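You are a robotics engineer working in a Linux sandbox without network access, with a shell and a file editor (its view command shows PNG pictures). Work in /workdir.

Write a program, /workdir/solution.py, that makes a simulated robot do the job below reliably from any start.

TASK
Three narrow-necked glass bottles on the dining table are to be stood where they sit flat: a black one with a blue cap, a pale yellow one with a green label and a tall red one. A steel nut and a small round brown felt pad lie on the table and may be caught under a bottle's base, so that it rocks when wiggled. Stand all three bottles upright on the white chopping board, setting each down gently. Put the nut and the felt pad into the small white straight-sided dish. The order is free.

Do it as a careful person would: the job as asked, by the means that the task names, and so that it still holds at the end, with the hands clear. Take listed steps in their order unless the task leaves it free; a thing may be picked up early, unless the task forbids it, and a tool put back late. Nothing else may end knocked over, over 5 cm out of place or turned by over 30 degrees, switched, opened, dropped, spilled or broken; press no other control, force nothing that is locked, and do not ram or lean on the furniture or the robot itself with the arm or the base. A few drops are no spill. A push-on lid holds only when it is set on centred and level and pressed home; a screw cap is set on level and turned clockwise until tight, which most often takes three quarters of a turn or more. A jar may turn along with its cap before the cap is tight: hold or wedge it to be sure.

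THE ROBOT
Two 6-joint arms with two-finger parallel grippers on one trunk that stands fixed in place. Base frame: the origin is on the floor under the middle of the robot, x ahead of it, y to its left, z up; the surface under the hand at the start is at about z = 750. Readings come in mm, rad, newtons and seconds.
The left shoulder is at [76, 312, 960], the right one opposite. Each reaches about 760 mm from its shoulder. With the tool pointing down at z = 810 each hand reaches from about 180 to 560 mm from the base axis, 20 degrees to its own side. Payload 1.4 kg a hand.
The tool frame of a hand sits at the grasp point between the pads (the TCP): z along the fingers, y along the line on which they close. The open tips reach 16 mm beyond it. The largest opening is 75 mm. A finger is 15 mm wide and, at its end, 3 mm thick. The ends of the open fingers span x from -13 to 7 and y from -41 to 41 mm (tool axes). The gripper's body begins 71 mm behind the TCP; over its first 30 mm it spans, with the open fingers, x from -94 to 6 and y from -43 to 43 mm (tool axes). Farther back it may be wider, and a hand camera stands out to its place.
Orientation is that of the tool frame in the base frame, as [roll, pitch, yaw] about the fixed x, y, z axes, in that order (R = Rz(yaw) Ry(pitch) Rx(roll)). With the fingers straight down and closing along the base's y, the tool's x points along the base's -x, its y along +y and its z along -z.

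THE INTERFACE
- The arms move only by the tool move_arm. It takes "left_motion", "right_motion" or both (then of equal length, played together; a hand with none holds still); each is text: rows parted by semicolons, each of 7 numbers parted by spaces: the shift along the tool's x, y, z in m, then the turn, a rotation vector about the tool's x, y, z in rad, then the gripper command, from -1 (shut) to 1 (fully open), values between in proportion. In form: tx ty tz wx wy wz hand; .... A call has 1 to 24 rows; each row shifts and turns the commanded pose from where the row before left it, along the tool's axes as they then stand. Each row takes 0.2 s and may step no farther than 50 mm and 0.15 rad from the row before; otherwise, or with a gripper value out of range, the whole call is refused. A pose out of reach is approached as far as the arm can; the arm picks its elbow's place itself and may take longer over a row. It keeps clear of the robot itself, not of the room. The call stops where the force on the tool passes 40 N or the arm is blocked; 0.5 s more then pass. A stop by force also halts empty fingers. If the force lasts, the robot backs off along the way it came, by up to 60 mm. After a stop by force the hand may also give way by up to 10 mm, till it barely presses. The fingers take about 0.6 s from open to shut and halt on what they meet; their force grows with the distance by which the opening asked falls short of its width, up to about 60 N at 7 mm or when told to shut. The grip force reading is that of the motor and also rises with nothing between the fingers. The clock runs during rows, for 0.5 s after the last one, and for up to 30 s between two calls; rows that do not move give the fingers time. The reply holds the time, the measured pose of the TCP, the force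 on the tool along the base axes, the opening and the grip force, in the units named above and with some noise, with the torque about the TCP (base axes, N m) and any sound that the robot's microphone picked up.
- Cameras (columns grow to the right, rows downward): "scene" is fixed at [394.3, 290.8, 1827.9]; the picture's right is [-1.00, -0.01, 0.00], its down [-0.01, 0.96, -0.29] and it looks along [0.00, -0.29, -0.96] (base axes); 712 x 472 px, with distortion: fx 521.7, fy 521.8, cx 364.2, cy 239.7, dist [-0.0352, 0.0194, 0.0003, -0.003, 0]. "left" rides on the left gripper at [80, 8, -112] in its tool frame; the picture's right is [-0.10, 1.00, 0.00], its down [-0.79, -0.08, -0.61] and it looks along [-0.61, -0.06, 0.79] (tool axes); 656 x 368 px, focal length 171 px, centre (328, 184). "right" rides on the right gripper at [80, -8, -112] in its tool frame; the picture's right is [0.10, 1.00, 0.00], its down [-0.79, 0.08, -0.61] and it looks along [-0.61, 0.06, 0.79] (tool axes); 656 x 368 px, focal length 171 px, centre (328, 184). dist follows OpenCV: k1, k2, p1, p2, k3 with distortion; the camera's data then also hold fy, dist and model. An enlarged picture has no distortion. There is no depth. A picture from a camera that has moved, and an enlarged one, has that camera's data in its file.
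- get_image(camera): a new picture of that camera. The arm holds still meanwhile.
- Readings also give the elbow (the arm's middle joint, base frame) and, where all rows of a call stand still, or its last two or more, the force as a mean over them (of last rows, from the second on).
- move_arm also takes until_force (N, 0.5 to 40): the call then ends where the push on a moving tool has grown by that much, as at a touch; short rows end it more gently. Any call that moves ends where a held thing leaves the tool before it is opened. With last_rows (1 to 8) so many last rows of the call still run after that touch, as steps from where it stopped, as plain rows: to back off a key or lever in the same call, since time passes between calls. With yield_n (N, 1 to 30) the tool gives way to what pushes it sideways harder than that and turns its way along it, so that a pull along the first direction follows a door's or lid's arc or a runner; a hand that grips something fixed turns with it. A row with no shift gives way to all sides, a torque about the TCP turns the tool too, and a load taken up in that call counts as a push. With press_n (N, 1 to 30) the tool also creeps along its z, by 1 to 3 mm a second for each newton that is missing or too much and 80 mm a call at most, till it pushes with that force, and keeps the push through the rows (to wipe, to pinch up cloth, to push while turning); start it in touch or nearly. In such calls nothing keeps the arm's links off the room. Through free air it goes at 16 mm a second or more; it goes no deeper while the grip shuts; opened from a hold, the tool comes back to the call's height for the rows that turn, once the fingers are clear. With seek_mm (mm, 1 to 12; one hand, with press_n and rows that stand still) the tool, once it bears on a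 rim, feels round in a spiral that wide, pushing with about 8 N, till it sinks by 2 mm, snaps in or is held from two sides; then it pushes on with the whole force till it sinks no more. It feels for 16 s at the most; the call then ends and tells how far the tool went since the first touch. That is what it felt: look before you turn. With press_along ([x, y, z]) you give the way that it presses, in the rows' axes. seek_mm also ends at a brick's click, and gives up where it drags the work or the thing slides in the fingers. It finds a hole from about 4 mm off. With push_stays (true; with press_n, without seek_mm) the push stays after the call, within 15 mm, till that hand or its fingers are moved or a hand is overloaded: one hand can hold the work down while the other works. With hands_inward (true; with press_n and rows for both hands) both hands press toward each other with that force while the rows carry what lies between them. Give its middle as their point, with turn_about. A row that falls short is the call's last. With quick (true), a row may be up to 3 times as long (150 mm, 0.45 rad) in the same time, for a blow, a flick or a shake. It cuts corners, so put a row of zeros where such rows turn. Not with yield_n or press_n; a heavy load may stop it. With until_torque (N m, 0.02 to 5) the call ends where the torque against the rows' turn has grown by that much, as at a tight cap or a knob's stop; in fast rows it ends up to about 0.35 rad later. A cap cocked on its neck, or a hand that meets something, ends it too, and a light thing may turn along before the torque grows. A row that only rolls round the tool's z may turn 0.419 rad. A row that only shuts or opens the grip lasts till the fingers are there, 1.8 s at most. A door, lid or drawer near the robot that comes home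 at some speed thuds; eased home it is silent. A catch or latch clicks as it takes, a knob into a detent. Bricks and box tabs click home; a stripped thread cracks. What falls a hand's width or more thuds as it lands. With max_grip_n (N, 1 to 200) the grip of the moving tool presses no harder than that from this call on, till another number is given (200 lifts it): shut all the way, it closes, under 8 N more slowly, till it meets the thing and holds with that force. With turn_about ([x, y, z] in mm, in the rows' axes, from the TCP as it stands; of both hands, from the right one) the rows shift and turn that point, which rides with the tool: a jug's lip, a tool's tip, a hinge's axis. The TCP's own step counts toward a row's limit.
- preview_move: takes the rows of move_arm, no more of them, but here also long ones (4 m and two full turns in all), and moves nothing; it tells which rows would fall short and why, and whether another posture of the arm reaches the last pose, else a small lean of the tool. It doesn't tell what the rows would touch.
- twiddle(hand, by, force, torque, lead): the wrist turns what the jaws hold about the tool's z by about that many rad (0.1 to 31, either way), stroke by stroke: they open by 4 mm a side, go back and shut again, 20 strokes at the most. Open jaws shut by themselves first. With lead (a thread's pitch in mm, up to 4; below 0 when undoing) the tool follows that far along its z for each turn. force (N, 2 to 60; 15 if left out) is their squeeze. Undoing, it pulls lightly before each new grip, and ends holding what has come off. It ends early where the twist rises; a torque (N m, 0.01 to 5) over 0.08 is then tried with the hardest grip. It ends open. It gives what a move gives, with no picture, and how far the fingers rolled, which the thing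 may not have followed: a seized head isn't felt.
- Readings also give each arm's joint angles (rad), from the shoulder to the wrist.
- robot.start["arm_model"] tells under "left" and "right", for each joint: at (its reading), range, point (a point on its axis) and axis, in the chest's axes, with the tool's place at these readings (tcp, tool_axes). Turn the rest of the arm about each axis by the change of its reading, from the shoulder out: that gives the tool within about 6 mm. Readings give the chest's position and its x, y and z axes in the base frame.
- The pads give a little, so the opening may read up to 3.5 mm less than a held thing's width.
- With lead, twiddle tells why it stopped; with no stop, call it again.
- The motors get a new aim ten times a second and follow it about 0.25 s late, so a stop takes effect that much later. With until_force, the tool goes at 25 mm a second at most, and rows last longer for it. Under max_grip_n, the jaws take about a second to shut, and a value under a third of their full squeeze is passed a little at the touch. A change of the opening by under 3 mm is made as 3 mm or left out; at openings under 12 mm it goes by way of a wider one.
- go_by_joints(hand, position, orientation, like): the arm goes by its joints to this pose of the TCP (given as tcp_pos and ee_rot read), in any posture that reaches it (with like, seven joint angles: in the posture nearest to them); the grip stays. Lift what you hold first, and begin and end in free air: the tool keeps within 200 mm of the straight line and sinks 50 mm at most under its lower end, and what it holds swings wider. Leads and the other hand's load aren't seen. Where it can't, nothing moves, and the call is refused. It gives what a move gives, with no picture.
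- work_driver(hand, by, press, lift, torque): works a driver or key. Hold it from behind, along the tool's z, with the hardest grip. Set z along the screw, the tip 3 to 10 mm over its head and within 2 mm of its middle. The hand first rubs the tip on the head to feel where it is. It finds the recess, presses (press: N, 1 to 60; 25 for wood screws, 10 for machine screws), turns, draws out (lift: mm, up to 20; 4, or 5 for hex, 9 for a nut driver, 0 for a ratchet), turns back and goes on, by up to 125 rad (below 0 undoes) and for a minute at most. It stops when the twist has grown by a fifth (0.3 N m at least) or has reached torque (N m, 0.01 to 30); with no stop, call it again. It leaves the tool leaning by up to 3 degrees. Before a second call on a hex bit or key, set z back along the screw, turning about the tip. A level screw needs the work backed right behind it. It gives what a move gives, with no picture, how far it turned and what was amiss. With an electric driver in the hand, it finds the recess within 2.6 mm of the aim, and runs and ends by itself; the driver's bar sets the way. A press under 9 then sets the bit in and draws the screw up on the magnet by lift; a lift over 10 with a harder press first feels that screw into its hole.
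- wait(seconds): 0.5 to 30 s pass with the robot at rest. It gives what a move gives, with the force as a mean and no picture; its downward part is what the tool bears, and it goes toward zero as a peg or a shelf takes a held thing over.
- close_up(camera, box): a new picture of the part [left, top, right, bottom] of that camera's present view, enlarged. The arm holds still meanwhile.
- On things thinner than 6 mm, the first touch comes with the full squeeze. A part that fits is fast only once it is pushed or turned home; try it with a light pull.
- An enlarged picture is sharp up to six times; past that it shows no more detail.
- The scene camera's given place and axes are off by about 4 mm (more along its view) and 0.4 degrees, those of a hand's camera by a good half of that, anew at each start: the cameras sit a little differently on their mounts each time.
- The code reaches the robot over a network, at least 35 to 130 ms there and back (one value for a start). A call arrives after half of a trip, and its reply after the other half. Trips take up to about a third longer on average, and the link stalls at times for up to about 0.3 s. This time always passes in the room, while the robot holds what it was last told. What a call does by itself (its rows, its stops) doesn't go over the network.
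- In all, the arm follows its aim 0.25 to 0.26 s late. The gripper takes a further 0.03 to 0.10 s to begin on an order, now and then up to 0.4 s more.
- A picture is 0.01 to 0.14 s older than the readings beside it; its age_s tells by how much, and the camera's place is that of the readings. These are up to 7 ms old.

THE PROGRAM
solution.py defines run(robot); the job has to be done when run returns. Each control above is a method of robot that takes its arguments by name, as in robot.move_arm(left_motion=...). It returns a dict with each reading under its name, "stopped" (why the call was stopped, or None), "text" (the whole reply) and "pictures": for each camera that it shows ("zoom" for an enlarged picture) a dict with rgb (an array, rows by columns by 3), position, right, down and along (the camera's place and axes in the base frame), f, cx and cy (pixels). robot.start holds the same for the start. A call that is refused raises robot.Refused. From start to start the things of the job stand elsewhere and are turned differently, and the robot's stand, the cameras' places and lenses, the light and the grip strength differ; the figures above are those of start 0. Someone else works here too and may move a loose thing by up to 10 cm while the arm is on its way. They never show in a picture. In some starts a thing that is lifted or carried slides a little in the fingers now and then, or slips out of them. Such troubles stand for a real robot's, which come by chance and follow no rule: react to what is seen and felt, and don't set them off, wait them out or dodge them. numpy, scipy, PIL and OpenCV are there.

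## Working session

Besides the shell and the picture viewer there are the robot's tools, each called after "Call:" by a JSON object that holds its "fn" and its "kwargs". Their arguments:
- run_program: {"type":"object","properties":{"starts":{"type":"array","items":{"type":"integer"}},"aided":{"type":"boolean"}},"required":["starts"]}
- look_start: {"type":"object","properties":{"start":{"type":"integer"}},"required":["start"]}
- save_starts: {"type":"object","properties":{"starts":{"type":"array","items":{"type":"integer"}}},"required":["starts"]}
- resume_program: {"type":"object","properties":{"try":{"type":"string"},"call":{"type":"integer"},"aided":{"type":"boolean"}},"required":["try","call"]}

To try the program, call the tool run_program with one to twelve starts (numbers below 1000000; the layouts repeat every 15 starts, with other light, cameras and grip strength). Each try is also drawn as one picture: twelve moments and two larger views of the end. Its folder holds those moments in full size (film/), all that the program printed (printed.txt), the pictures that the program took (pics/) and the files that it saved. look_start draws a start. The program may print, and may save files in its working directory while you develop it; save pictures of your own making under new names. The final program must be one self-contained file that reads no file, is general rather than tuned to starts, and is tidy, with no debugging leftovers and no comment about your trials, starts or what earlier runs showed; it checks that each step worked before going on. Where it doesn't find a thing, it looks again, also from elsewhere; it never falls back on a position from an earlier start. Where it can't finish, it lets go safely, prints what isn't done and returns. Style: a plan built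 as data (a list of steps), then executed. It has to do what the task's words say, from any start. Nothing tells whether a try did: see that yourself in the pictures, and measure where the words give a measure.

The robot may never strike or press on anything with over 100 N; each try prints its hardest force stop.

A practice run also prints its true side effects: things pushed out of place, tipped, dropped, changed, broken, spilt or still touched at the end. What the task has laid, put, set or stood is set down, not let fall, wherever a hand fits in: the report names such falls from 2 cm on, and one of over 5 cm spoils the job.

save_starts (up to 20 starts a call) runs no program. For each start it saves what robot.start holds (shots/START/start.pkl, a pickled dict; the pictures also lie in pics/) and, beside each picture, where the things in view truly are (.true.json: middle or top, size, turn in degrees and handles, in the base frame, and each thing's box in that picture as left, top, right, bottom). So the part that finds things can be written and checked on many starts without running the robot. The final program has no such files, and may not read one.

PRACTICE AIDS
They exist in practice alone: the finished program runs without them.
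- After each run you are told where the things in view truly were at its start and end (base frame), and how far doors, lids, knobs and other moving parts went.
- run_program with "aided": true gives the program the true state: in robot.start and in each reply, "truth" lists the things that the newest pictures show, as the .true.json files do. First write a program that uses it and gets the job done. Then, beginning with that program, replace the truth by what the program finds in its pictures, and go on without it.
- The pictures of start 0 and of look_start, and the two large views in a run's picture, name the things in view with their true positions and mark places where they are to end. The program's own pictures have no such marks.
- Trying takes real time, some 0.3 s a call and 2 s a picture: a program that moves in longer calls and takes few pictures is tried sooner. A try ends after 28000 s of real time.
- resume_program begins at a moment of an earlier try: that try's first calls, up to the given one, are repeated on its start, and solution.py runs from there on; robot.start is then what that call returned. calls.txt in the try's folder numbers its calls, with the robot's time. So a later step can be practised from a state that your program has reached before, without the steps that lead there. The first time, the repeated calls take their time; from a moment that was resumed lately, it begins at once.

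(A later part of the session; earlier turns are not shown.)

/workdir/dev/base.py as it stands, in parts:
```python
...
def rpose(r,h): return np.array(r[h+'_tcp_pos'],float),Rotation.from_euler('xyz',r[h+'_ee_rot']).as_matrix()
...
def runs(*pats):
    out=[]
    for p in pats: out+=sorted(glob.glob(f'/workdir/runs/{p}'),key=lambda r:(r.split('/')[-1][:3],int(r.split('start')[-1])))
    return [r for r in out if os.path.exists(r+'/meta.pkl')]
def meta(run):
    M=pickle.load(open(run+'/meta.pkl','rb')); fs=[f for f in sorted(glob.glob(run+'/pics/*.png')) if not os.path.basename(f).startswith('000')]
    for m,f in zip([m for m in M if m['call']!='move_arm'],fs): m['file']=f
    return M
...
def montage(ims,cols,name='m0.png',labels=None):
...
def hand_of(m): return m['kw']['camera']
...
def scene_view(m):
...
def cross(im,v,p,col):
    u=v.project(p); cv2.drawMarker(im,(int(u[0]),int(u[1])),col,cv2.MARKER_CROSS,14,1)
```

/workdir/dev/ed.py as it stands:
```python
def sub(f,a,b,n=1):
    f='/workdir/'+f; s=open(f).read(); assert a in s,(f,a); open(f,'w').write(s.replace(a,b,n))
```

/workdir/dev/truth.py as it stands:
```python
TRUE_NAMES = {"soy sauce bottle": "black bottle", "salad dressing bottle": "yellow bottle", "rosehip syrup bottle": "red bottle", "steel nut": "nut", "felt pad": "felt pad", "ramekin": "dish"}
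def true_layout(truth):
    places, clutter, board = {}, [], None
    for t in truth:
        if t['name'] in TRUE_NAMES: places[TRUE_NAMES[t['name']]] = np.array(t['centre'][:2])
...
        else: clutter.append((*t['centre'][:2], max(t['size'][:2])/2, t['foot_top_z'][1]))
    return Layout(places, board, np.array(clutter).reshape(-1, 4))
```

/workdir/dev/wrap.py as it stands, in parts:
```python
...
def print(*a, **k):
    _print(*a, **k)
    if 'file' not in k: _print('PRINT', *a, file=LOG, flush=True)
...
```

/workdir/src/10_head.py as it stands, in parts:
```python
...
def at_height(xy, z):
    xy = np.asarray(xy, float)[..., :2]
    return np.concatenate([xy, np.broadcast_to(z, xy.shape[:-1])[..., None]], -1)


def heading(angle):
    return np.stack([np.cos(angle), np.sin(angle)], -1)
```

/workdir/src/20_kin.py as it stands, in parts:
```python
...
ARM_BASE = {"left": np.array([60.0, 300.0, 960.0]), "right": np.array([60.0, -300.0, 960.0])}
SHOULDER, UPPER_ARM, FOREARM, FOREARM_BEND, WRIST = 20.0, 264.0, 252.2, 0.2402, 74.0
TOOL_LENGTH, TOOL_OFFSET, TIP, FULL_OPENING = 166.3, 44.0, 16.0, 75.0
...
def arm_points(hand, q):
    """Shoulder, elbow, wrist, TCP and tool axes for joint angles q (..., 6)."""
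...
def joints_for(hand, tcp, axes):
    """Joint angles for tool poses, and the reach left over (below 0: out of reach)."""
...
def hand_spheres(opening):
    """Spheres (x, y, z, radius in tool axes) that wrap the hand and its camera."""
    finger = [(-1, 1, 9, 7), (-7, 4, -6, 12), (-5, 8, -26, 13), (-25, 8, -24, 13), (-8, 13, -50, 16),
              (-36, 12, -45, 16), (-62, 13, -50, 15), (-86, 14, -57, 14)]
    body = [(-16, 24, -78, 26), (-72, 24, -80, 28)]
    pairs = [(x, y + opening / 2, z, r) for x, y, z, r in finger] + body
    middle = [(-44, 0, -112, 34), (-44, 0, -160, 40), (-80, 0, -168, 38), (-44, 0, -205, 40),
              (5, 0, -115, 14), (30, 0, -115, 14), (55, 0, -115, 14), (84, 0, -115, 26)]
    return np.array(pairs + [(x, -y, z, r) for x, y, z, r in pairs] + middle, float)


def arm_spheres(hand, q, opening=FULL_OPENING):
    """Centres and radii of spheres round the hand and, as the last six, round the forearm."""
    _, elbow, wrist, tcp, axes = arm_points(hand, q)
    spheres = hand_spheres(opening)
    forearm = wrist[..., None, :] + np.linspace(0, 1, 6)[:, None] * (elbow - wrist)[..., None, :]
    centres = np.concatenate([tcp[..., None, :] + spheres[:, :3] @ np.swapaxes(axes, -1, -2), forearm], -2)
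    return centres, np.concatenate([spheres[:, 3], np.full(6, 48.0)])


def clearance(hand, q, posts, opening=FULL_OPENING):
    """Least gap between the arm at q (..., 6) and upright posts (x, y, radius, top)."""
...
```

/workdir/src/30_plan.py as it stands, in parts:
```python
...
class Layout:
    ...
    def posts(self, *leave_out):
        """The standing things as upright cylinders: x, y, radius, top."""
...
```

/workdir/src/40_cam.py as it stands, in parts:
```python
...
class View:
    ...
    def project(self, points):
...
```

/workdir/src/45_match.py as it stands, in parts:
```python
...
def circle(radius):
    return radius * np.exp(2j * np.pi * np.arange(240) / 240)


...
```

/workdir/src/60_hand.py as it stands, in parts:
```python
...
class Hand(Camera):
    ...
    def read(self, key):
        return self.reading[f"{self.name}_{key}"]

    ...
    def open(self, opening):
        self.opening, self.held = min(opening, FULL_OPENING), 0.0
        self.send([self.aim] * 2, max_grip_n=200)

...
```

```bash
cd /workdir; cat dev/truth.py dev/rec.py dev/wrap.py dev/base.py dev/ed.py dev/plans.py
```

```text
TRUE_NAMES = {"soy sauce bottle": "black bottle", "salad dressing bottle": "yellow bottle", "rosehip syrup bottle": "red bottle", "steel nut": "nut", "felt pad": "felt pad", "ramekin": "dish"}
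def true_layout(truth):
    places, clutter, board = {}, [], None
    for t in truth:
        if t['name'] in TRUE_NAMES: places[TRUE_NAMES[t['name']]] = np.array(t['centre'][:2])
        elif t['name'] == 'chopping board': board = Board(np.array(t['centre'][:2]), np.radians(t['yaw']), 140.)
        else: clutter.append((*t['centre'][:2], max(t['size'][:2])/2, t['foot_top_z'][1]))
    return Layout(places, board, np.array(clutter).reshape(-1, 4))
import pickle, time
np.set_printoptions(precision=1, suppress=True, linewidth=200)
LOG = open('log.txt', 'w')
def log(*a):
    print(*a, file=LOG, flush=True)
class Rec:
    def __init__(self, robot):
        self.r, self.start, self.Refused = robot, robot.start, robot.Refused
        self.n, self.meta, self.tag, self.truth = 0, [], None, {}
        self.last = {k: v for k, v in robot.start.items() if k not in ('pictures', 'arm_model', 'text')}
        self.keep(robot.start); self.spent = {}; self.t0 = time.time()
    def keep(self, r):
        for t in r.get('truth', []): self.truth[t['name']] = t
    def __getattr__(self, name):
        def call(**kw):
            t0 = time.time(); r = getattr(self.r, name)(**kw); self.spent[name] = self.spent.get(name, 0)+time.time()-t0; self.n += 1; self.keep(r)
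            if 'time' in r: self.last = {k: v for k, v in r.items() if k not in ('pictures', 'text', 'truth')}
            self.meta.append(dict(n=self.n, call=name, kw=kw, tag=self.tag, last=self.last, truth=dict(self.truth), text=r['text'][:300] if r['stopped'] else None))
            if r['stopped']: log('   STOP', self.n, r['stopped'])
            snd = [l for l in r['text'].split('\n') if 'sound' in l.lower() or 'heard' in l.lower()]
            if snd: log('   SOUND', self.n, snd)
            return r
        return call
    def save(self):
        log('real', round(time.time()-self.t0), {k: round(v) for k, v in self.spent.items()}, 'calls', self.n)
        pickle.dump(self.meta, open('meta.pkl', 'wb'))


# ======== dev logging
INV = {v: k for k, v in TRUE_NAMES.items()}
_run = run
R = None
def tru(n):
    t = R.truth.get(INV.get(n, n))
    return '' if t is None else f"{np.r_[t['centre'][:2], t['foot_top_z']].round().astype(int)} t{t['tilt']}"
CUR = [None]
def st(hand, tag):
    log(f'{R.n:3d} {tag:9s}', hand.tcp, 'e', hand.read_pose()[0]-arm_points(hand.name, hand.goal)[3], f'w {hand.load:.1f} {hand.borne():.1f} op', hand.read('opening'), '|', tru(CUR[0]))
def wrap(cls, name, before=None, after=None):
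    f = getattr(cls, name)
    static = isinstance(cls.__dict__[name], staticmethod)
    def g(*a, **k):
        if before: before(*a, **k)
        r = f(*a, **k)
        if after: after(r, *a, **k)
        return r
    setattr(cls, name, staticmethod(g) if static else g)
def _ex(job, s):
    CUR[0] = s.name
    log('==', s.name, s.hand, np.round(np.degrees([v for v in s[2:6] if np.ndim(v) == 0])), s[5] if np.ndim(s[5]) else '', round(s.cost))
wrap(Job, 'execute', _ex)
def _sv(r, job):
    L = job.layout
    def e(n):
        t = R.truth.get(INV[n]); return '-' if n not in L.places else f'{L.places[n].round().astype(int)}' + (f'{np.linalg.norm(L.places[n]-t["centre"][:2]):.0f}' if t else '')
    log(f'{R.n:3d} SURVEY', *[f'{n[:3]} {e(n)}' for n in ('dish', *THINGS)], 'board', L.board and (L.board.centre, round(np.degrees(L.board.yaw)), int(L.board.back)), 'clutter', len(L.clutter))
def _tag(t):
    def f(*a, **k): R.tag = t
    return f
wrap(Job, 'survey', _tag('survey'), _sv)
wrap(Job, 'search', lambda job: log('SEARCH', job.missing()))
for fn in ('find_cap', 'find_rim', 'find_small', 'find_small_close', 'find_bottle', 'find_dish', 'find_board'):
    def mk(fn, f=globals()[fn]):
        def g(*a, **k):
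            r = f(*a, **k); SC.append(f'{fn[5:8]} {r.score:.2f}'); FOUND[0] = r; return r
        return g
    globals()[fn] = mk(fn)
SC, FOUND = [], [None]
def _flush(*a, **k):
    if SC: log('      scores', *SC); SC.clear()
wrap(Job, 'survey', None, _flush)
def _sg0(job, hand, name, reach, level=True): R.tag = ('sight', name); hand._t0 = hand.target
def _sg(r, job, hand, name, reach, level=True):
    log(f'{R.n:3d} sight', *SC, 'miss', FOUND[0].point-hand._t0, 'rel', (hand.target-hand.tcp)@hand.axes, 'off', (hand.estimate.offsets*1000).round().astype(int), '|', tru(name)); SC.clear()
wrap(Job, 'sight', _sg0, _sg)
wrap(Hand, 'grip', lambda h, *a: st(h, 'at'), lambda r, h, *a: st(h, 'shut'))
wrap(Hand, 'open', lambda h, *a: st(h, 'to open'), lambda r, h, *a: st(h, 'opened'))
wrap(Job, 'take_weight', None, lambda r, h, b: st(h, 'taken'))
wrap(Job, 'touch_down', None, lambda r, h, *a: st(h, 'touched'))
wrap(Load, 'check_slide', _tag('slide'), lambda r, l, h, v: (st(h, f'sl {l.slide:.0f} {SC[-1][4:]} foot {(h.tcp-l.lever)[2]-l.slide:.0f}'), SC.clear()))
wrap(Job, 'back_off', lambda j, h, s: st(h, 'TROUBLE'), lambda r, j, h, s: st(h, 'backed'))
wrap(Job, 'park', _flush)
EV = []
def ev(hand, kind, *data): EV.append((hand.name, kind, hand.read_joints(), hand.load, R.n, CUR[0], R.truth.get(INV.get(CUR[0])), *data))
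_rt = room_twist; TW = [None]
def room_twist(*a):
    TW[0] = _rt(*a); return TW[0]
def _lk0(hand, room_yaw=None): TW[0] = None
wrap(Hand, 'look', _lk0, lambda r, h, room_yaw=None: ev(h, 'look', TW[0]))
wrap(Hand, 'observe', lambda h, p, dn: ev(h, 'observe', (p-h.tcp)@h.axes, dn))
wrap(Hand, 'observe_height', lambda h, z: ev(h, 'height', z))
wrap(Hand, 'travel', None, lambda r, h, *a: ev(h, 'travel'))
wrap(Hand, 'grip', None, lambda r, h, *a: ev(h, 'grip'))
wrap(Load, 'check_slide', None, lambda r, l, h, v: ev(h, 'carry', l.slide))
wrap(Estimate, 'expect', lambda e, p, s: EV.append((id(e), 'expect', np.array(p), s)))
wrap(Hand, '__init__', None, lambda r, h, *a: EV.append((id(h.estimate), 'new', h.name)))
_print = print
def print(*a, **k):
    _print(*a, **k)
    if 'file' not in k: _print('PRINT', *a, file=LOG, flush=True)
def run(robot):
    global R
    R = Rec(robot)
    try: _run(R)
    finally: R.save(); pickle.dump(EV, open('ev.pkl', 'wb'))
import pickle,json,time,glob,os
for f in ['src/10_head.py','src/20_kin.py','src/30_plan.py','src/40_cam.py','src/45_match.py','src/50_find.py','dev/truth.py']: exec(open('/workdir/'+f).read())
np.set_printoptions(precision=2,suppress=True,linewidth=190)
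def load_pic(run,n):
    f=glob.glob(f'{run}/pics/{n+1:03d}_*.png')[0]
    p=json.load(open(f[:-4]+'.json')); p['rgb']=cv2.cvtColor(cv2.imread(f),cv2.COLOR_BGR2RGB); return p
def rpose(r,h): return np.array(r[h+'_tcp_pos'],float),Rotation.from_euler('xyz',r[h+'_ee_rot']).as_matrix()
def jac(h,q):
    p,R=arm_points(h,q)[3:]; J=np.zeros((6,6))
    for i in range(6):
        p2,R2=arm_points(h,q+1e-5*np.eye(6)[i])[3:]; J[:3,i]=(p2-p)/1e-5/1000; J[3:,i]=rotation_vector(R2@R.T)/1e-5
    return J
INV={v:k for k,v in TRUE_NAMES.items()}; INV['board']='chopping board'
def runs(*pats):
    out=[]
    for p in pats: out+=sorted(glob.glob(f'/workdir/runs/{p}'),key=lambda r:(r.split('/')[-1][:3],int(r.split('start')[-1])))
    return [r for r in out if os.path.exists(r+'/meta.pkl')]
def meta(run):
    M=pickle.load(open(run+'/meta.pkl','rb')); fs=[f for f in sorted(glob.glob(run+'/pics/*.png')) if not os.path.basename(f).startswith('000')]
    for m,f in zip([m for m in M if m['call']!='move_arm'],fs): m['file']=f
    return M
def pic(m):
    f=m['file']; p=json.load(open(f[:-4]+'.json')); p['rgb']=cv2.cvtColor(cv2.imread(f),cv2.COLOR_BGR2RGB); return p
def montage(ims,cols,name='m0.png',labels=None):
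    h=max(i.shape[0] for i in ims); w=max(i.shape[1] for i in ims); rows=-(-len(ims)//cols)
    out=np.zeros((rows*h,cols*w,3),np.uint8)
    for k,i in enumerate(ims):
        if i.ndim==2: i=np.dstack([i]*3)
        i=np.ascontiguousarray(np.clip(i,0,255).astype(np.uint8))
        if labels: cv2.putText(i,str(labels[k]),(2,11),0,.4,(0,255,0),1)
        out[k//cols*h:k//cols*h+i.shape[0],k%cols*w:k%cols*w+i.shape[1]]=i
    cv2.imwrite('/workdir/'+name,out[...,::-1])
def grid(c,half,step,z):
    a=np.arange(-half,half+step/2,step); return at_height(np.stack(np.meshgrid(c[0]+a,c[1]+a,indexing='ij'),-1),z)
def hand_of(m): return m['kw']['camera']
def hand_views(M):
    """yield (m, twisted View) for the hand pictures, chaining the twist as the program does"""
    tw={h:np.eye(3) for h in ARM_BASE}
    for m in M:
        if 'file' not in m or hand_of(m)=='scene': continue
        h=hand_of(m); p=pic(m)
        if m['call']=='get_image':
            if m['tag'][0] in('cap_far','small_far'): tw[h]=np.eye(3)
            tw[h]=room_twist(View(p),tw[h])
        m['twist']=tw[h]; yield m
def cached(run):
    f=run+'/meta2.pkl'
    if not os.path.exists(f):
        M=meta(run); list(hand_views(M)); pickle.dump(M,open(f,'wb'))
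    return pickle.load(open(f,'rb'))
def view_of(m):
    if 'twist' in m: p=np.array(m['last'][hand_of(m)+'_tcp_pos'],float); return View(pic(m),m['twist'],p-m['twist']@p)
    return View(pic(m))
def tr(m,name): return m['truth'][INV[name]]

def scene_view(m):
    p=pic(m); v0=View(p); T=room_twist(v0,np.eye(3)); return View(p,T,v0.position-T@v0.position)
ALL=('006_start2','008*','009*')
def big_view(M,m):
    v=scene_view(m); k=M.index(m) if False else [x['n'] for x in M].index(m['n']); tiles=[]
    for x in M[k+1:]:
        if x['tag']!='tile' or 'file' not in x: break
        t=View(pic(x)); t.axes=t.axes@(View(pic(m)).axes.T@v.axes); tiles.append(t)
    return v.merged(tiles),len(tiles)
_b=best_of; last={}
def best_of(points,score): last['p'],last['s']=points,score; return _b(points,score)
def false(c,r=30):
    s=last['s']*(np.linalg.norm(last['p'][...,:2]-c[:2],axis=-1)>r); return _b(last['p'],s)
def draw_cyl(im,v,top,r,h,col):
    for z in (0,-h):
        P=v.project(top+at_height(r*heading(np.linspace(0,2*np.pi,50)),z)); cv2.polylines(im,[np.rint(P*16).astype(np.int32)],True,col,1,cv2.LINE_AA,4)
def cross(im,v,p,col):
    u=v.project(p); cv2.drawMarker(im,(int(u[0]),int(u[1])),col,cv2.MARKER_CROSS,14,1)
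def sub(f,a,b,n=1):
    f='/workdir/'+f; s=open(f).read(); assert a in s,(f,a); open(f,'w').write(s.replace(a,b,n))
exec(open('dev/base.py').read())
np.set_printoptions(precision=0)
for s in range(15):
    L=true_layout(json.load(open(f'shots/{s}/pics/000_scene.true.json'))['things'])
    t=time.time(); P=make_plan(L,[*BOTTLES,*SMALLS])
    D=lambda a:int(round(np.degrees(a)))
    print(s,'%.1fs'%(time.time()-t),' | '.join((f'{p.name[:3]} {p.hand[0]} p{D(p.pitch)} {D(p.pick_yaw)} c{p.cost:.0f}' if p.name in BOTTLES else f'{p.name[:3]} {p.hand[0]} {D(p.pick_yaw)}/{D(p.pick_pitch)} c{p.cost:.0f}') for p in P))
print(own_clearance('left',TUCKED))
```

```bash
cd /workdir; grep -v scores runs/012_start11/log.txt | cut -c1-200 | sed -n '1,200p' | grep -n -E "==|SURVEY|STOP|TROUBLE|PRINT" | head -40; ls runs/012_start11 runs/012_start11/film; python3 - <<'E'
exec(open('dev/base.py').read())
M=pickle.load(open('runs/012_start11/meta.pkl','rb'))
for m in M:
    if m['text']:
        print(m['n'],m['text'][:300]); 
        for k,t in m['truth'].items(): print(k,np.round(t['centre']),t['size'],t['foot_top_z'])
        print({k:v for k,v in m['last'].items() if 'right' in k})
        break
E
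```

```text
1: 12 SURVEY dis [384 -42]1 bla [468 205]2 yel [ 328 -309]3 red [663 192]2 fel [ 531 -257]2 nut [458 -63]1 board (array([628., -40.]), 264, 140) clutter 7
2:== black bottle right [30. 51. 24.] [669.9 -24.3] 8
16: 61 SURVEY dis [384 -42]1 bla [674 -21]3 yel [ 328 -309]3 red [663 192]2 fel [ 531 -256]2 nut [458 -63]1 board (array([628., -40.]), 264, 140) clutter 7
17:== yellow bottle left [ 30. -66. -35.] [585.3 -63.7] 9
24:   STOP 75 stopped in row 3 (left hand): the held thing left the tool; the commanded pose is now the measured one
25:PRINT yellow bottle: the left hand lost its grip
26: 76 TROUBLE   [ 334.2 -317.1  996.1] e [ 0. -0. -0.] w 0.0 0.3 op 0.0 | [ 324 -302  750  940] t0
30: 89 SURVEY dis [384 -42]1 bla [674 -21]3 yel [ 327 -304]3 red [663 192]2 fel [ 531 -256]2 nut [458 -63]1 board (array([628., -40.]), 264, 140) clutter 7
31:== yellow bottle left [ 30. -66. -38.] [562.1 -93.4] 8
45:136 SURVEY dis [384 -42]1 bla [673 -21]2 yel [558 -91]2 red [663 192]2 fel [ 531 -256]2 nut [458 -63]1 board (array([628., -40.]), 264, 140) clutter 7
46:== red bottle left [ 30. -10. -27.] [595.3  31.8] 5
54:   STOP 155 stopped in row 5 (left hand): the held thing left the tool; the commanded pose is now the measured one
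55:PRINT red bottle: the left hand lost its grip
56:156 TROUBLE   [ 658.1  133.2 1097.4] e [0. 0. 0.] w 0.0 -0.2 op 0.0 | [ 659  181  750 1000] t0
60:168 SURVEY dis [384 -42]1 bla [673 -21]2 yel [558 -91]2 red [658 181]1 fel [ 531 -256]2 nut [458 -63]1 board (array([628., -40.]), 264, 140) clutter 7
61:== red bottle left [ 30. -11. -27.] [595.3  31.8] 4
74:210 SURVEY dis [384 -42]1 bla [673 -21]2 yel [558 -91]2 red [595  30]1 fel [ 531 -256]2 nut [458 -63]1 board (array([628., -40.]), 264, 140) clutter 7
75:== felt pad right [-55.  90.  38.  76.]  4
85:245 SURVEY dis [384 -42]1 bla [673 -21]2 yel [558 -91]2 red [595  30]1 fel [381 -43]1 nut [458 -63]1 board (array([628., -40.]), 264, 140) clutter 7
86:== nut right [136.  65.  38.  76.]  74
88:   STOP 252 stopped in row 2 (right hand): the arm was blocked (forearm on something outside); the commanded pose is now the measured one
89:PRINT nut: stopped in row 2 (right hand): the arm was blocked (forearm on something outside); the commanded pose is now the measured one
90:252 TROUBLE   [480.3 -56.2 801.8] e [-0. -0.  0.] w 0.0 0.0 op 50.0 | [457 -62 750 756] t0
94:265 SURVEY dis [384 -42]1 bla [673 -21]2 yel [558 -91]2 red [595  30]1 fel [381 -43]1 nut [458 -63]1 board (array([628., -40.]), 264, 140) clutter 7
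95:== nut right [136.  65.  38.  76.]  74
97:   STOP 273 stopped in row 2 (right hand): the arm was blocked (forearm on something outside); the commanded pose is now the measured one
98:PRINT nut: stopped in row 2 (right hand): the arm was blocked (forearm on something outside); the commanded pose is now the measured one
99:273 TROUBLE   [479.1 -57.3 802.2] e [-0. -0.  0.] w 0.0 0.0 op 50.0 | [457 -62 750 756] t0
103:286 SURVEY dis [384 -42]1 bla [673 -21]2 yel [558 -90]2 red [595  30]1 fel [381 -43]1 nut [458 -63]1 board (array([628., -40.]), 264, 140) clutter 7
104:== nut right [136.  65.  38.  76.]  74
107:   STOP 297 stopped in row 2 (right hand): the arm was blocked (forearm on something outside); the commanded pose is now the measured one
108:PRINT nut: stopped in row 2 (right hand): the arm was blocked (forearm on something outside); the commanded pose is now the measured one
109:297 TROUBLE   [479.8 -55.5 803.5] e [-0. -0.  0.] w 0.0 0.0 op 50.0 | [457 -62 750 756] t0
113:310 SURVEY dis [384 -42]1 bla [673 -21]2 yel [558 -90]3 red [595  30]1 fel [381 -43]1 nut [458 -63]1 board (array([628., -40.]), 264, 140) clutter 7
114:== nut right [136.  65.  38.  76.]  74
117:   STOP 321 stopped in row 2 (right hand): the arm was blocked (forearm on something outside); the commanded pose is now the measured one
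118:PRINT nut: stopped in row 2 (right hand): the arm was blocked (forearm on something outside); the commanded pose is now the measured one
119:321 TROUBLE   [483.2 -54.4 803.7] e [0. 0. 0.] w 0.0 0.0 op 50.0 | [457 -62 750 756] t0
123:334 SURVEY dis [384 -42]1 bla [673 -21]2 yel [558 -90]2 red [595  30]1 fel [381 -43]1 nut [458 -63]1 board (array([628., -40.]), 264, 140) clutter 7
124:== nut right [136.  65.  38.  76.]  74
runs/012_start11:
calls.txt
ev.pkl
film
film.png
log.txt
meta.pkl
pics
printed.txt
solution.py

runs/012_start11/film:
00_0s.png
01_30s.png
02_52s.png
03_90s.png
04_116s.png
05_153s.png
06_190s.png
07_249s.png
08_294s.png
09_392s.png
10_435s.png
11_467s.png
75 time: 86.6
left_tcp_pos: [334.3, -313.4, 994.9]
left_ee_rot: [-3.058, 1.171, 2.068]
left_force: [1.2, -2.6, -0.6]
left_torque: [0.08, 0.09, -0.02]
left_opening: 0.0
left_grasp_force: 38.8
left_joint angles: [1.143, 0.834, 0.0, 1.012, 0.124, 1.552, 0.028]
left_elbow: [149.1, 104.0, 1137.0]
right_tcp_
soy sauce bottle [672. -19. 846.] [50.0, 50.0, 170.0] [761.0, 931.0]
chopping board [629. -37. 755.] [280.0, 200.0, 11.0] [750.0, 761.0]
steel nut [457. -62. 753.] [15.0, 15.0, 6.0] [750.0, 756.0]
ramekin [383. -42. 773.] [84.0, 82.0, 45.0] [750.0, 795.0]
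salad dressing bottle [ 325. -302.  845.] [56.0, 56.0, 190.0] [750.0, 941.0]
felt pad [ 530. -255.  752.] [22.0, 22.0, 4.0] [750.0, 754.0]
rosehip syrup bottle [663. 194. 875.] [68.0, 68.0, 250.0] [750.0, 1000.0]
used cereal bowl [600. 350. 780.] [136.0, 133.0, 59.0] [750.0, 809.0]
marmalade jar [ 750. -250.  800.] [74.0, 74.0, 100.0] [750.0, 850.0]
egg cup [ 600. -500.  776.] [47.0, 46.0, 52.0] [750.0, 802.0]
raspberry jam jar [ 800. -150.  800.] [74.0, 74.0, 100.0] [750.0, 850.0]
used water glass [ 780. -550.  798.] [72.0, 70.0, 95.0] [750.0, 845.0]
used side plate [900. 200. 762.] [190.0, 185.0, 25.0] [750.0, 775.0]
used purple mug [918.  -4. 796.] [117.0, 78.0, 92.0] [750.0, 842.0]
{'right_tcp_pos': [138.1, -530.2, 1060.2], 'right_ee_rot': [3.14, 0.257, 1.827], 'right_force': [0.9, -1.3, 1.2], 'right_torque': [-0.06, 0.04, 0.01], 'right_opening': 59.9, 'right_grasp_force': 0.0, 'right_joint angles': [-1.244, -0.127, 0.0, 1.607, 1.407, 1.588, 0.068], 'right_elbow': [56.1, -287.0, 1222.1]}
```

```bash
cd /workdir; sed -n '17,30p;46,60p;86,92p' <(grep -v scores runs/012_start11/log.txt) | cut -c1-200; python3 - <<'E'
exec(open('dev/base.py').read())
M=pickle.load(open('runs/012_start11/meta.pkl','rb'))
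for m in M:
    if m['n'] in (73,74,75,76,154,155,156): 
        print(m['n'],m['call'],m['last']['time'],m['last']['left_tcp_pos'],m['last']['left_opening'],m['kw'].get('left_motion','')[:330])
    if m['n']==252:
        print({k:v for k,v in m['last'].items() if 'right' in k})
        q=joints_for('right',*rpose(m['last'],'right'))[0]; print(q); print(arm_points('right',q))
        print(m['truth']['salad dressing bottle'])
E
```

```text
== yellow bottle left [ 30. -66. -35.] [585.3 -63.7] 9
 65 sight cap 0.90 miss [-4.1  8.1 -6.8] rel [-5.6  0.6 76.5] off [  0 -12  -7  17   1   0] | [ 326 -307  750  940] t0
 68 sight cap 1.05 miss [-0.1  6.1  8. ] rel [-13.2   0.4  22.5] off [ -5   8 -10 -15  16  26] | [ 326 -307  750  940] t0
 71 sight cap 1.04 miss [ 1.2 -0.1 -0.1] rel [-12.3  -0.4  -8. ] off [ -9   8  -9 -19  22  23] | [ 326 -307  750  940] t0
 71 at        [ 326.9 -303.9  925.2] e [ 1.5 -0.2  1.9] w 0.0 0.1 op 75.1 | [ 326 -307  750  940] t0
 72 shut      [ 327.7 -304.6  926. ] e [ 2.3 -0.9  2.7] w 0.0 0.0 op 31.1 | [ 324 -308  750  941] t1
 74 taken     [ 326.9 -305.6  930.7] e [-0.8 -1.  -0.3] w 4.9 4.9 op 31.1 | [ 324 -307  751  943] t1
   STOP 75 stopped in row 3 (left hand): the held thing left the tool; the commanded pose is now the measured one
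PRINT yellow bottle: the left hand lost its grip
 76 TROUBLE   [ 334.2 -317.1  996.1] e [ 0. -0. -0.] w 0.0 0.3 op 0.0 | [ 324 -302  750  940] t0
 76 to open   [ 334.2 -317.1  996.1] e [ 0. -0. -0.] w 0.0 0.3 op 0.0 | [ 324 -302  750  940] t0
 77 opened    [ 334.  -317.2  996.2] e [-0.2 -0.1  0.1] w 0.0 0.3 op 75.1 | [ 324 -302  750  940] t0
 78 backed    [ 304.2 -249.3 1021.8] e [ 0.4  0.4 -4.4] w 0.0 0.3 op 75.1 | [ 324 -302  750  940] t0
 89 SURVEY dis [384 -42]1 bla [674 -21]3 yel [ 327 -304]3 red [663 192]2 fel [ 531 -256]2 nut [458 -63]1 board (array([628., -40.]), 264, 140) clutter 7
== red bottle left [ 30. -10. -27.] [595.3  31.8] 5
139 sight cap 1.01 miss [ 3.4 -3.9 -2.9] rel [-9.4 -3.  75.6] off [ -9  10 -28 -10  21  18] | [ 663  194  750 1000] t0
142 sight cap 1.04 miss [ 3.7 -1.7  2.2] rel [-15.2  -1.8  30.7] off [ -7  13 -29 -11  19  17] | [ 663  194  750 1000] t0
145 sight cap 0.97 miss [ 3.5 -1.2 -0.9] rel [-14.9  -0.2  -6.7] off [ -6   9 -25 -11  18  17] | [ 663  194  750 1000] t0
145 at        [662.7 190.8 983.4] e [-0.2 -0.3 -0.2] w 0.0 0.0 op 75.1 | [ 663  194  750 1000] t0
146 shut      [663.2 191.1 983.9] e [0.3 0.  0.3] w 0.0 0.3 op 31.1 | [ 663  192  750 1001] t1
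148 taken     [662.3 191.4 987.3] e [-1.   0.3 -1.6] w 7.1 7.1 op 31.1 | [ 660  192  750 1001] t1
154 sl 0 0.37 foot 767 [ 662.1  191.  1000.7] e [-0.  -0.2 -3.9] w 8.0 8.0 op 31.1 | [ 660  192  764 1016] t1
   STOP 155 stopped in row 5 (left hand): the held thing left the tool; the commanded pose is now the measured one
PRINT red bottle: the left hand lost its grip
156 TROUBLE   [ 658.1  133.2 1097.4] e [0. 0. 0.] w 0.0 -0.2 op 0.0 | [ 659  181  750 1000] t0
156 to open   [ 658.1  133.2 1097.4] e [0. 0. 0.] w 0.0 -0.2 op 0.0 | [ 659  181  750 1000] t0
157 opened    [ 658.1  133.  1097.4] e [ 0.  -0.2  0. ] w 0.0 -0.2 op 74.4 | [ 659  181  750 1000] t0
158 backed    [ 583.3  153.5 1113.7] e [-0.6 -0.4 -4.9] w 0.0 -0.1 op 74.4 | [ 659  181  750 1000] t0
168 SURVEY dis [384 -42]1 bla [673 -21]2 yel [558 -91]2 red [658 181]1 fel [ 531 -256]2 nut [458 -63]1 board (array([628., -40.]), 264, 140) clutter 7
== nut right [136.  65.  38.  76.]  74
249 sight sma 0.94 miss [ 0.6 -4.2  8.4] rel [23.9  1.5 74.8] off [ -3  11 -12  17  -8 -57] | [457 -62 750 756] t0
   STOP 252 stopped in row 2 (right hand): the arm was blocked (forearm on something outside); the commanded pose is now the measured one
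PRINT nut: stopped in row 2 (right hand): the arm was blocked (forearm on something outside); the commanded pose is now the measured one
252 TROUBLE   [480.3 -56.2 801.8] e [-0. -0.  0.] w 0.0 0.0 op 50.0 | [457 -62 750 756] t0
252 to open   [480.3 -56.2 801.8] e [-0. -0.  0.] w 0.0 0.0 op 50.0 | [457 -62 750 756] t0
253 opened    [479.8 -56.3 801.7] e [-0.5 -0.1 -0.1] w 0.0 -0.1 op 50.0 | [457 -62 750 756] t0
73 move_arm 83.9 [327.8, -298.5, 925.8] 31.1 -0.002370 -0.002892 -0.002553 0.002707 -0.008672 0.002915 -1.000000; -0.012040 0.000159 -0.002484 0.000471 -0.024579 -0.000290 -1.000000; -0.013026 0.000403 -0.002573 0.000531 -0.030848 -0.000501 -1.000000; -0.011352 0.000453 -0.002280 0.000423 -0.027247 -0.000517 -1.000000; -0.011335 0.000451 -0.002176 0.000419 -0.027142 -0.000
74 move_arm 85.2 [326.3, -300.9, 928.3] 31.1 -0.006115 -0.002254 0.000080 -0.000709 -0.021179 0.010348 -1.000000; -0.007435 -0.000211 -0.000968 0.000589 -0.020016 0.000292 -1.000000; -0.003729 -0.000106 -0.000453 0.000295 -0.010008 0.000147 -1.000000
75 move_arm 86.6 [334.3, -313.4, 994.9] 0.0 0.000448 0.001675 -0.002487 -0.002383 0.017941 0.000840 -1.000000; -0.008182 -0.000242 -0.003860 0.000001 -0.000061 0.000001 -1.000000; -0.004085 -0.000121 -0.001931 0.000001 -0.000025 0.000000 -1.000000
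76 wait 88.2 [333.9, -312.8, 993.3] 0.0 
154 close_up 177.3 [656.8, 192.2, 995.6] 31.1 
155 move_arm 179.5 [654.3, 135.3, 1091.5] 0.0 0.002302 -0.005563 -0.001013 0.007859 0.002824 0.002444 -1.000000; 0.003045 -0.013162 -0.002333 0.020562 0.004112 0.006046 -1.000000; 0.002006 -0.019887 -0.003349 0.031253 0.001100 0.009325 -1.000000; 0.001741 -0.020030 -0.002772 0.031671 0.001045 0.009459 -1.000000; 0.000997 -0.013424 -0.001463 0.021288 0.000666 0.006364 -1.000
156 wait 181.1 [654.1, 134.6, 1091.3] 0.0 
{'right_tcp_pos': [479.0, -54.5, 803.8], 'right_ee_rot': [-3.04, 0.407, -0.778], 'right_force': [-2.2, -0.2, 0.4], 'right_torque': [-0.01, -0.08, -0.03], 'right_opening': 50.0, 'right_grasp_force': 0.1, 'right_joint angles': [0.469, 0.955, 0.0, 1.121, 1.1, 1.154, -1.88], 'right_elbow': [270.1, -193.1, 1112.9], "right joints allow a turn about the tool's z of": [1.396, -0.175], 'the right forearm leant on something, up to 12 N': '', 'stopped in row 2 (right hand)': 'the arm was blocked (forearm on something outside); the commanded pose is now the measured one'}
[ 0.47  0.95  1.12  1.1   0.42 -1.88]
(array([  77.83, -290.94,  960.  ]), array([ 269.95, -193.36, 1112.53]), array([ 487.11,  -83.07, 1047.11]), array([479. , -54.5, 803.8]), array([[ 0.65, -0.73, -0.21],
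       [-0.64, -0.68,  0.35],
       [-0.4 , -0.09, -0.91]]))
{'name': 'salad dressing bottle', 'centre': [557.0, -89.0, 856.0], 'size': [56.0, 56.0, 190.0], 'yaw': -48.0, 'tilt': 0, 'foot_top_z': [761.0, 951.0]}
```

```bash
cd /workdir; python3 - <<'E'
import cv2,numpy as np
a=cv2.imread('runs/012_start11/film/09_392s.png'); b=cv2.imread('runs/012_start11/film/10_435s.png'); print(a.shape)
cv2.imwrite('m0.png',np.hstack([a,b]))
E
cat runs/012_start11/calls.txt | sed -n '245,256p' | cut -c1-120
```

```text
(400, 640, 3)
245 279.7 s close_up
246 287.3 s move_arm
247 291.6 s move_arm
248 291.7 s get_image
249 291.9 s close_up
250 294.0 s move_arm
251 295.1 s move_arm
252 296.6 s move_arm
253 297.6 s move_arm
254 299.6 s move_arm
255 304.0 s move_arm
256 308.2 s move_arm
```

View /workdir/m0.png

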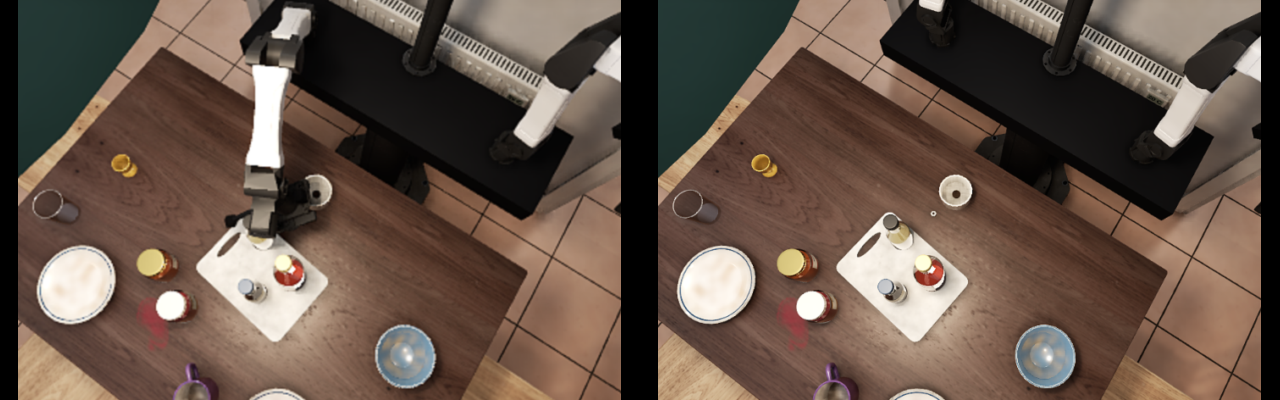

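```bash
cd /workdir; python3 - <<'E'
exec(open('/workdir/dev/ed.py').read())
sub('src/20_kin.py','''    middle = [(-44, 0, -112, 34), (-44, 0, -160, 40), (-80, 0, -168, 38), (-44, 0, -205, 40),
              (5, 0, -115, 14), (30, 0, -115, 14), (55, 0, -115, 14), (84, 0, -115, 26)]
''','''    middle = [(-44, 0, -112, 34), (-44, 0, -160, 40), (5, 0, -115, 14), (30, 0, -115, 14), (55, 0, -115, 14),
              (84, 0, -115, 26)]
''')
sub('src/20_kin.py','''    """Centres and radii of spheres round the hand and, as the last six, round the forearm."""
    _, elbow, wrist, tcp, axes = arm_points(hand, q)
    spheres = hand_spheres(opening)
    forearm = wrist[..., None, :] + np.linspace(0, 1, 6)[:, None] * (elbow - wrist)[..., None, :]
    centres = np.concatenate([tcp[..., None, :] + spheres[:, :3] @ np.swapaxes(axes, -1, -2), forearm], -2)
    return centres, np.concatenate([spheres[:, 3], np.full(6, 48.0)])
''','''    """Centres and radii of spheres round the hand, the wrist's motor and, as the last six, the forearm."""
    _, elbow, wrist, tcp, axes = arm_points(hand, q)
    spheres = hand_spheres(opening)
    link = (tcp - axes @ (TOOL_OFFSET, 0, TOOL_LENGTH) - wrist) / WRIST
    outward = np.cross(link, at_height(heading(q[..., 0] + np.pi / 2), 0.0))
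    motor = [wrist + along * link + out * outward for along, out in ((35, 0), (35, 45), (WRIST, 45))]
    forearm = [wrist + share * (elbow - wrist) for share in np.linspace(0, 1, 6)]
    centres = [tcp[..., None, :] + spheres[:, :3] @ np.swapaxes(axes, -1, -2), np.stack(motor + forearm, -2)]
    return np.concatenate(centres, -2), np.concatenate([spheres[:, 3], [40.0] * 3, [48.0] * 6])
''')
E
cat > dev/t_arm.py <<'E'
exec(open('dev/base.py').read())
ims=[]
for run in runs('012*'):
    M=meta(run)
    for m in M:
        if m['call']=='get_image' and hand_of(m)=='scene':
            for h in ARM_BASE:
                q=joints_for(h,*rpose(m['last'],h))[0]
                if abs(abs(q[0])-1.25)>.1 and abs(q[5])>.45 and len(ims)<8:
                    v=scene_view(m); c,r=arm_spheres(h,q,31); Z=3
                    im=cv2.resize(v.rgb,None,fx=Z,fy=Z,interpolation=cv2.INTER_CUBIC); im=(255*(im/255)**.6).astype(np.uint8)
                    for k,(p,rr) in enumerate(zip(c,r)):
                        u=(v.project(p)+.5)*Z; d=(p-v.position)@v.axes[2]
                        if k>=len(r)-15: cv2.circle(im,(int(u[0]),int(u[1])),int(rr*v.focal[0]/d*Z),(255,0,0) if len(r)-9<=k<len(r)-6 else (0,255,0),1)
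                    u=((v.project(c[-8])+.5)*Z).astype(int); im=cv2.copyMakeBorder(im,200,200,200,200,0)
                    ims.append(im[u[1]:u[1]+400,u[0]:u[0]+400]); break
montage(ims,4)
E
python3 dev/t_arm.py
```

```text
Traceback (most recent call last):
  File "/workdir/dev/t_arm.py", line 17, in <module>
    montage(ims,4)
    ~~~~~~~^^^^^^^
  File "<string>", line 25, in montage
ValueError: max() iterable argument is empty
```

View /workdir/m0.png

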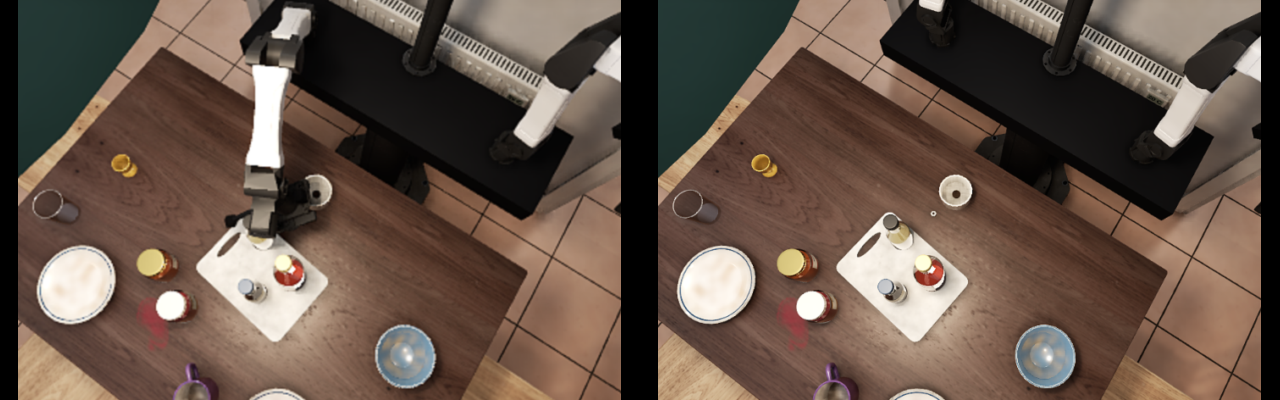

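```bash
cd /workdir; sed -i 's/abs(abs(q\[0\])-1.25)>.1 and abs(q\[5\])>.45 and len(ims)<8/abs(abs(q[0])-1.25)>.1 and m["n"]%5==0 and len(ims)<8/' dev/t_arm.py; python3 dev/t_arm.py
```

```text
(no output)
```

View /workdir/m0.png

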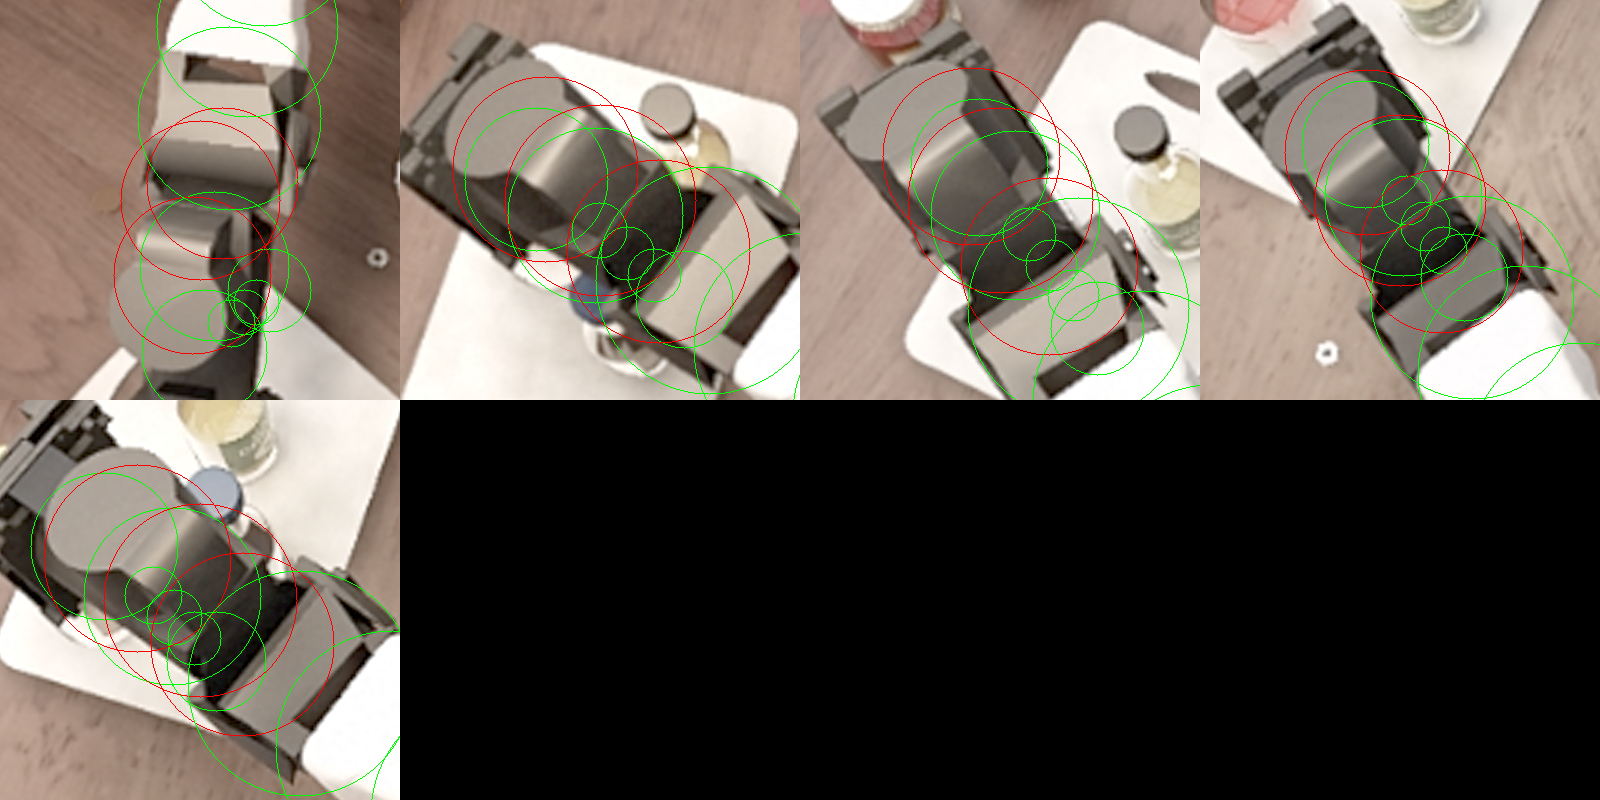

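```bash
cd /workdir; python3 - <<'E'
exec(open('/workdir/dev/ed.py').read())
sub('src/20_kin.py','((35, 0), (35, 45), (WRIST, 45))','((35, 0), (40, 50), (WRIST, 56))')
sub('src/20_kin.py','[40.0] * 3','[42.0] * 3')
exec(open('dev/base.py').read())
M=pickle.load(open('runs/012_start11/meta.pkl','rb'))
for m in M:
    if m['text'] and 'forearm' in m['text']+str(m['last']):
        q=joints_for('right',*rpose(m['last'],'right'))[0]+np.array([-3,11,-12,17,-8,-57])/1000
        L=true_layout(list(m['truth'].values()))
        print(m['n'],clearance('right',q,L.posts(),50))
E
python3 dev/plans.py 2>&1 | head -15; grep -h " sl " runs/01[12]*/log.txt | awk '{print $3,$4,$6,$(NF-2)}' | awk '{d=$3-$4; printf "%d ", d} END{print ""}'
```

```text
252 -15.443149707948923
273 -15.71077249505812
297 -16.11303456078654
321 -15.827137276653712
342 -15.65884429579004
363 -15.428230759279213
0 1.2s bla l p30 -5 c5 | yel l p30 -57 c7 | red l p30 -2 c7 | fel r 9/90 c0 | nut l -88/90 c3
1 1.2s yel l p20 -67 c12 | bla l p30 -13 c5 | red l p30 -8 c5 | fel r 0/90 c0 | nut l -42/90 c0
2 1.2s yel r p40 -7 c9 | red l p30 -6 c7 | bla l p30 -9 c6 | fel r -46/90 c4 | nut l -38/90 c0
3 1.1s yel r p30 16 c5 | bla l p30 -30 c5 | red l p30 -2 c5 | fel r 25/90 c0 | nut l 7/90 c2
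4 1.1s yel r p30 -2 c7 | red l p30 -7 c6 | bla l p30 -29 c4 | fel r 25/90 c1 | nut l 31/90 c2
5 1.1s yel r p30 -12 c8 | red l p20 -10 c7 | bla l p30 -39 c6 | fel r 0/90 c1 | nut l -26/90 c0
6 1.1s bla r p30 60 c8 | yel l p30 -65 c6 | red r p30 47 c11 | fel r -29/90 c2 | nut l -30/90 c0
7 1.1s bla r p30 66 c8 | red l p30 1 c8 | yel r p30 4 c6 | fel l -120/90 c7 | nut l -6/90 c0
8 1.2s bla r p30 63 c9 | yel l p30 -49 c5 | red l p30 -6 c4 | fel r 8/90 c0 | nut l -1/90 c0
9 1.1s bla r p30 57 c8 | yel r p30 -1 c7 | red l p30 -4 c6 | fel l -148/90 c18 | nut l -81/90 c4
10 1.1s yel l p30 -65 c11 | bla l p30 -26 c3 | red l p20 -2 c6 | fel r 6/90 c0 | nut l -33/90 c1
11 1.3s bla r p30 51 c8 | yel l p30 -66 c9 | red l p30 -10 c5 | fel r -55/90 c3 | nut r 16/82 c68
12 1.1s yel l p30 -65 c7 | red l p20 -20 c7 | bla l p30 -10 c6 | fel r 32/90 c0 | nut l -23/90 c0
13 1.2s yel l p30 -58 c7 | red l p20 -6 c8 | bla l p30 -35 c6 | fel r 8/90 c0 | nut r 80/90 c28
14 1.2s bla r p30 66 c7 | yel l p30 -61 c8 | red l p30 -3 c6 | fel r -56/90 c5 | nut l -123/90 c10
2 1 -1 -1 4 1 0 0 0 2 1 1 2 0 0 0 2 1 0 0 1 0 0 1 2 0 -1 -1 3 -1 -1 -2 2 2 3 3 1 0 -1 -1 0 3 1 0 -1 1 0 1 0 1 -2 -3 -3 2 0 -1 1 -2 1 2 3 2 0 -1 -4 2 0 -1 -3 -1 -1 -2 -2 2 1 -1 -1 2 0 -1 -1 3 2 2 0 2 0 -1 -2 2 0 -1 0 1 2 2 7 1 1 1 2 0 -2 -2 2 0 1 1 3 0 -1 -1 -2 1 2 1 3 2 2 0 -1 -1 -1 2 1 2 3 1 1 0 1 2 1 2 1 2 2 2 2 1 1 1 2 1 2 2 1 2 2 3 3 3 2 2 1 1 0 0 -2 -4 1 1 2 1 3 1 1 2 1 0 0 0 3 1 0 2 0 -1 -1 1 0 -2 -1 2 -3 -2 
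```

```bash
cd /workdir; python3 - <<'E'
exec(open('/workdir/dev/ed.py').read())
sub('src/20_kin.py','((35, 0), (40, 50), (WRIST, 56))','((35, 0), (40, 48), (WRIST, 52))')
sub('src/20_kin.py','[42.0] * 3','[39.0] * 3')
exec(open('dev/base.py').read())
for run in runs('00[6-9]*','01*'):
    M=pickle.load(open(run+'/meta.pkl','rb')); prev={}; out=[]
    for m in M:
        for k,t in m['truth'].items():
            c=np.array(t['centre'][:2])
            if k in prev and np.linalg.norm(c-prev[k][0])>12:
                held=any(m['last'][h+'_opening']<33 or prev[k][1][h+'_opening']<33 for h in ARM_BASE)
                if not held: out.append(f"{TRUE_NAMES.get(k,k)} n{m['n']} {prev[k][0].astype(int)}->{c.astype(int)} z{t['foot_top_z'][0]:.0f}")
            prev[k]=(c,m['last'])
    if out: print(run.split('/')[-1],*out,sep=' | ')
E
```

```text
008_start7 | used side plate n94 [ 900 -300]->[900 300] z750 | felt pad n145 [394 -36]->[323  30] z750
009_start9 | nut n94 [377  68]->[303  85] z750
009_start10 | nut n93 [340 116]->[296 149] z750
009_start11 | used side plate n147 [900 200]->[ 900 -400] z750 | felt pad n150 [ 530 -255]->[ 517 -307] z750
009_start13 | used side plate n119 [900 250]->[ 900 -350] z750
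009_start15 | used side plate n148 [900 250]->[ 900 -350] z750
009_start16 | used side plate n129 [900 250]->[ 900 -350] z750
009_start21 | nut n99 [425  90]->[373 116] z750
010_start3 | used side plate n112 [ 900 -300]->[900 300] z750
011_start6 | felt pad n145 [ 369 -212]->[ 417 -144] z750
011_start7 | used side plate n65 [900 300]->[ 900 -300] z750 | used side plate n103 [ 900 -300]->[900 300] z750
011_start11 | used side plate n154 [900 200]->[ 900 -400] z750 | felt pad n157 [ 530 -255]->[ 468 -232] z750
012_start11 | used side plate n211 [900 200]->[ 900 -400] z750
012_start15 | used side plate n139 [900 250]->[ 900 -350] z750
012_start16 | used side plate n146 [900 250]->[ 900 -350] z750 | felt pad n149 [ 488 -301]->[ 423 -248] z750
012_start19 | felt pad n142 [ 285 -195]->[ 296 -272] z750
012_start28 | used side plate n102 [ 900 -350]->[900 250] z750 | used side plate n144 [900 250]->[ 900 -350] z750
```

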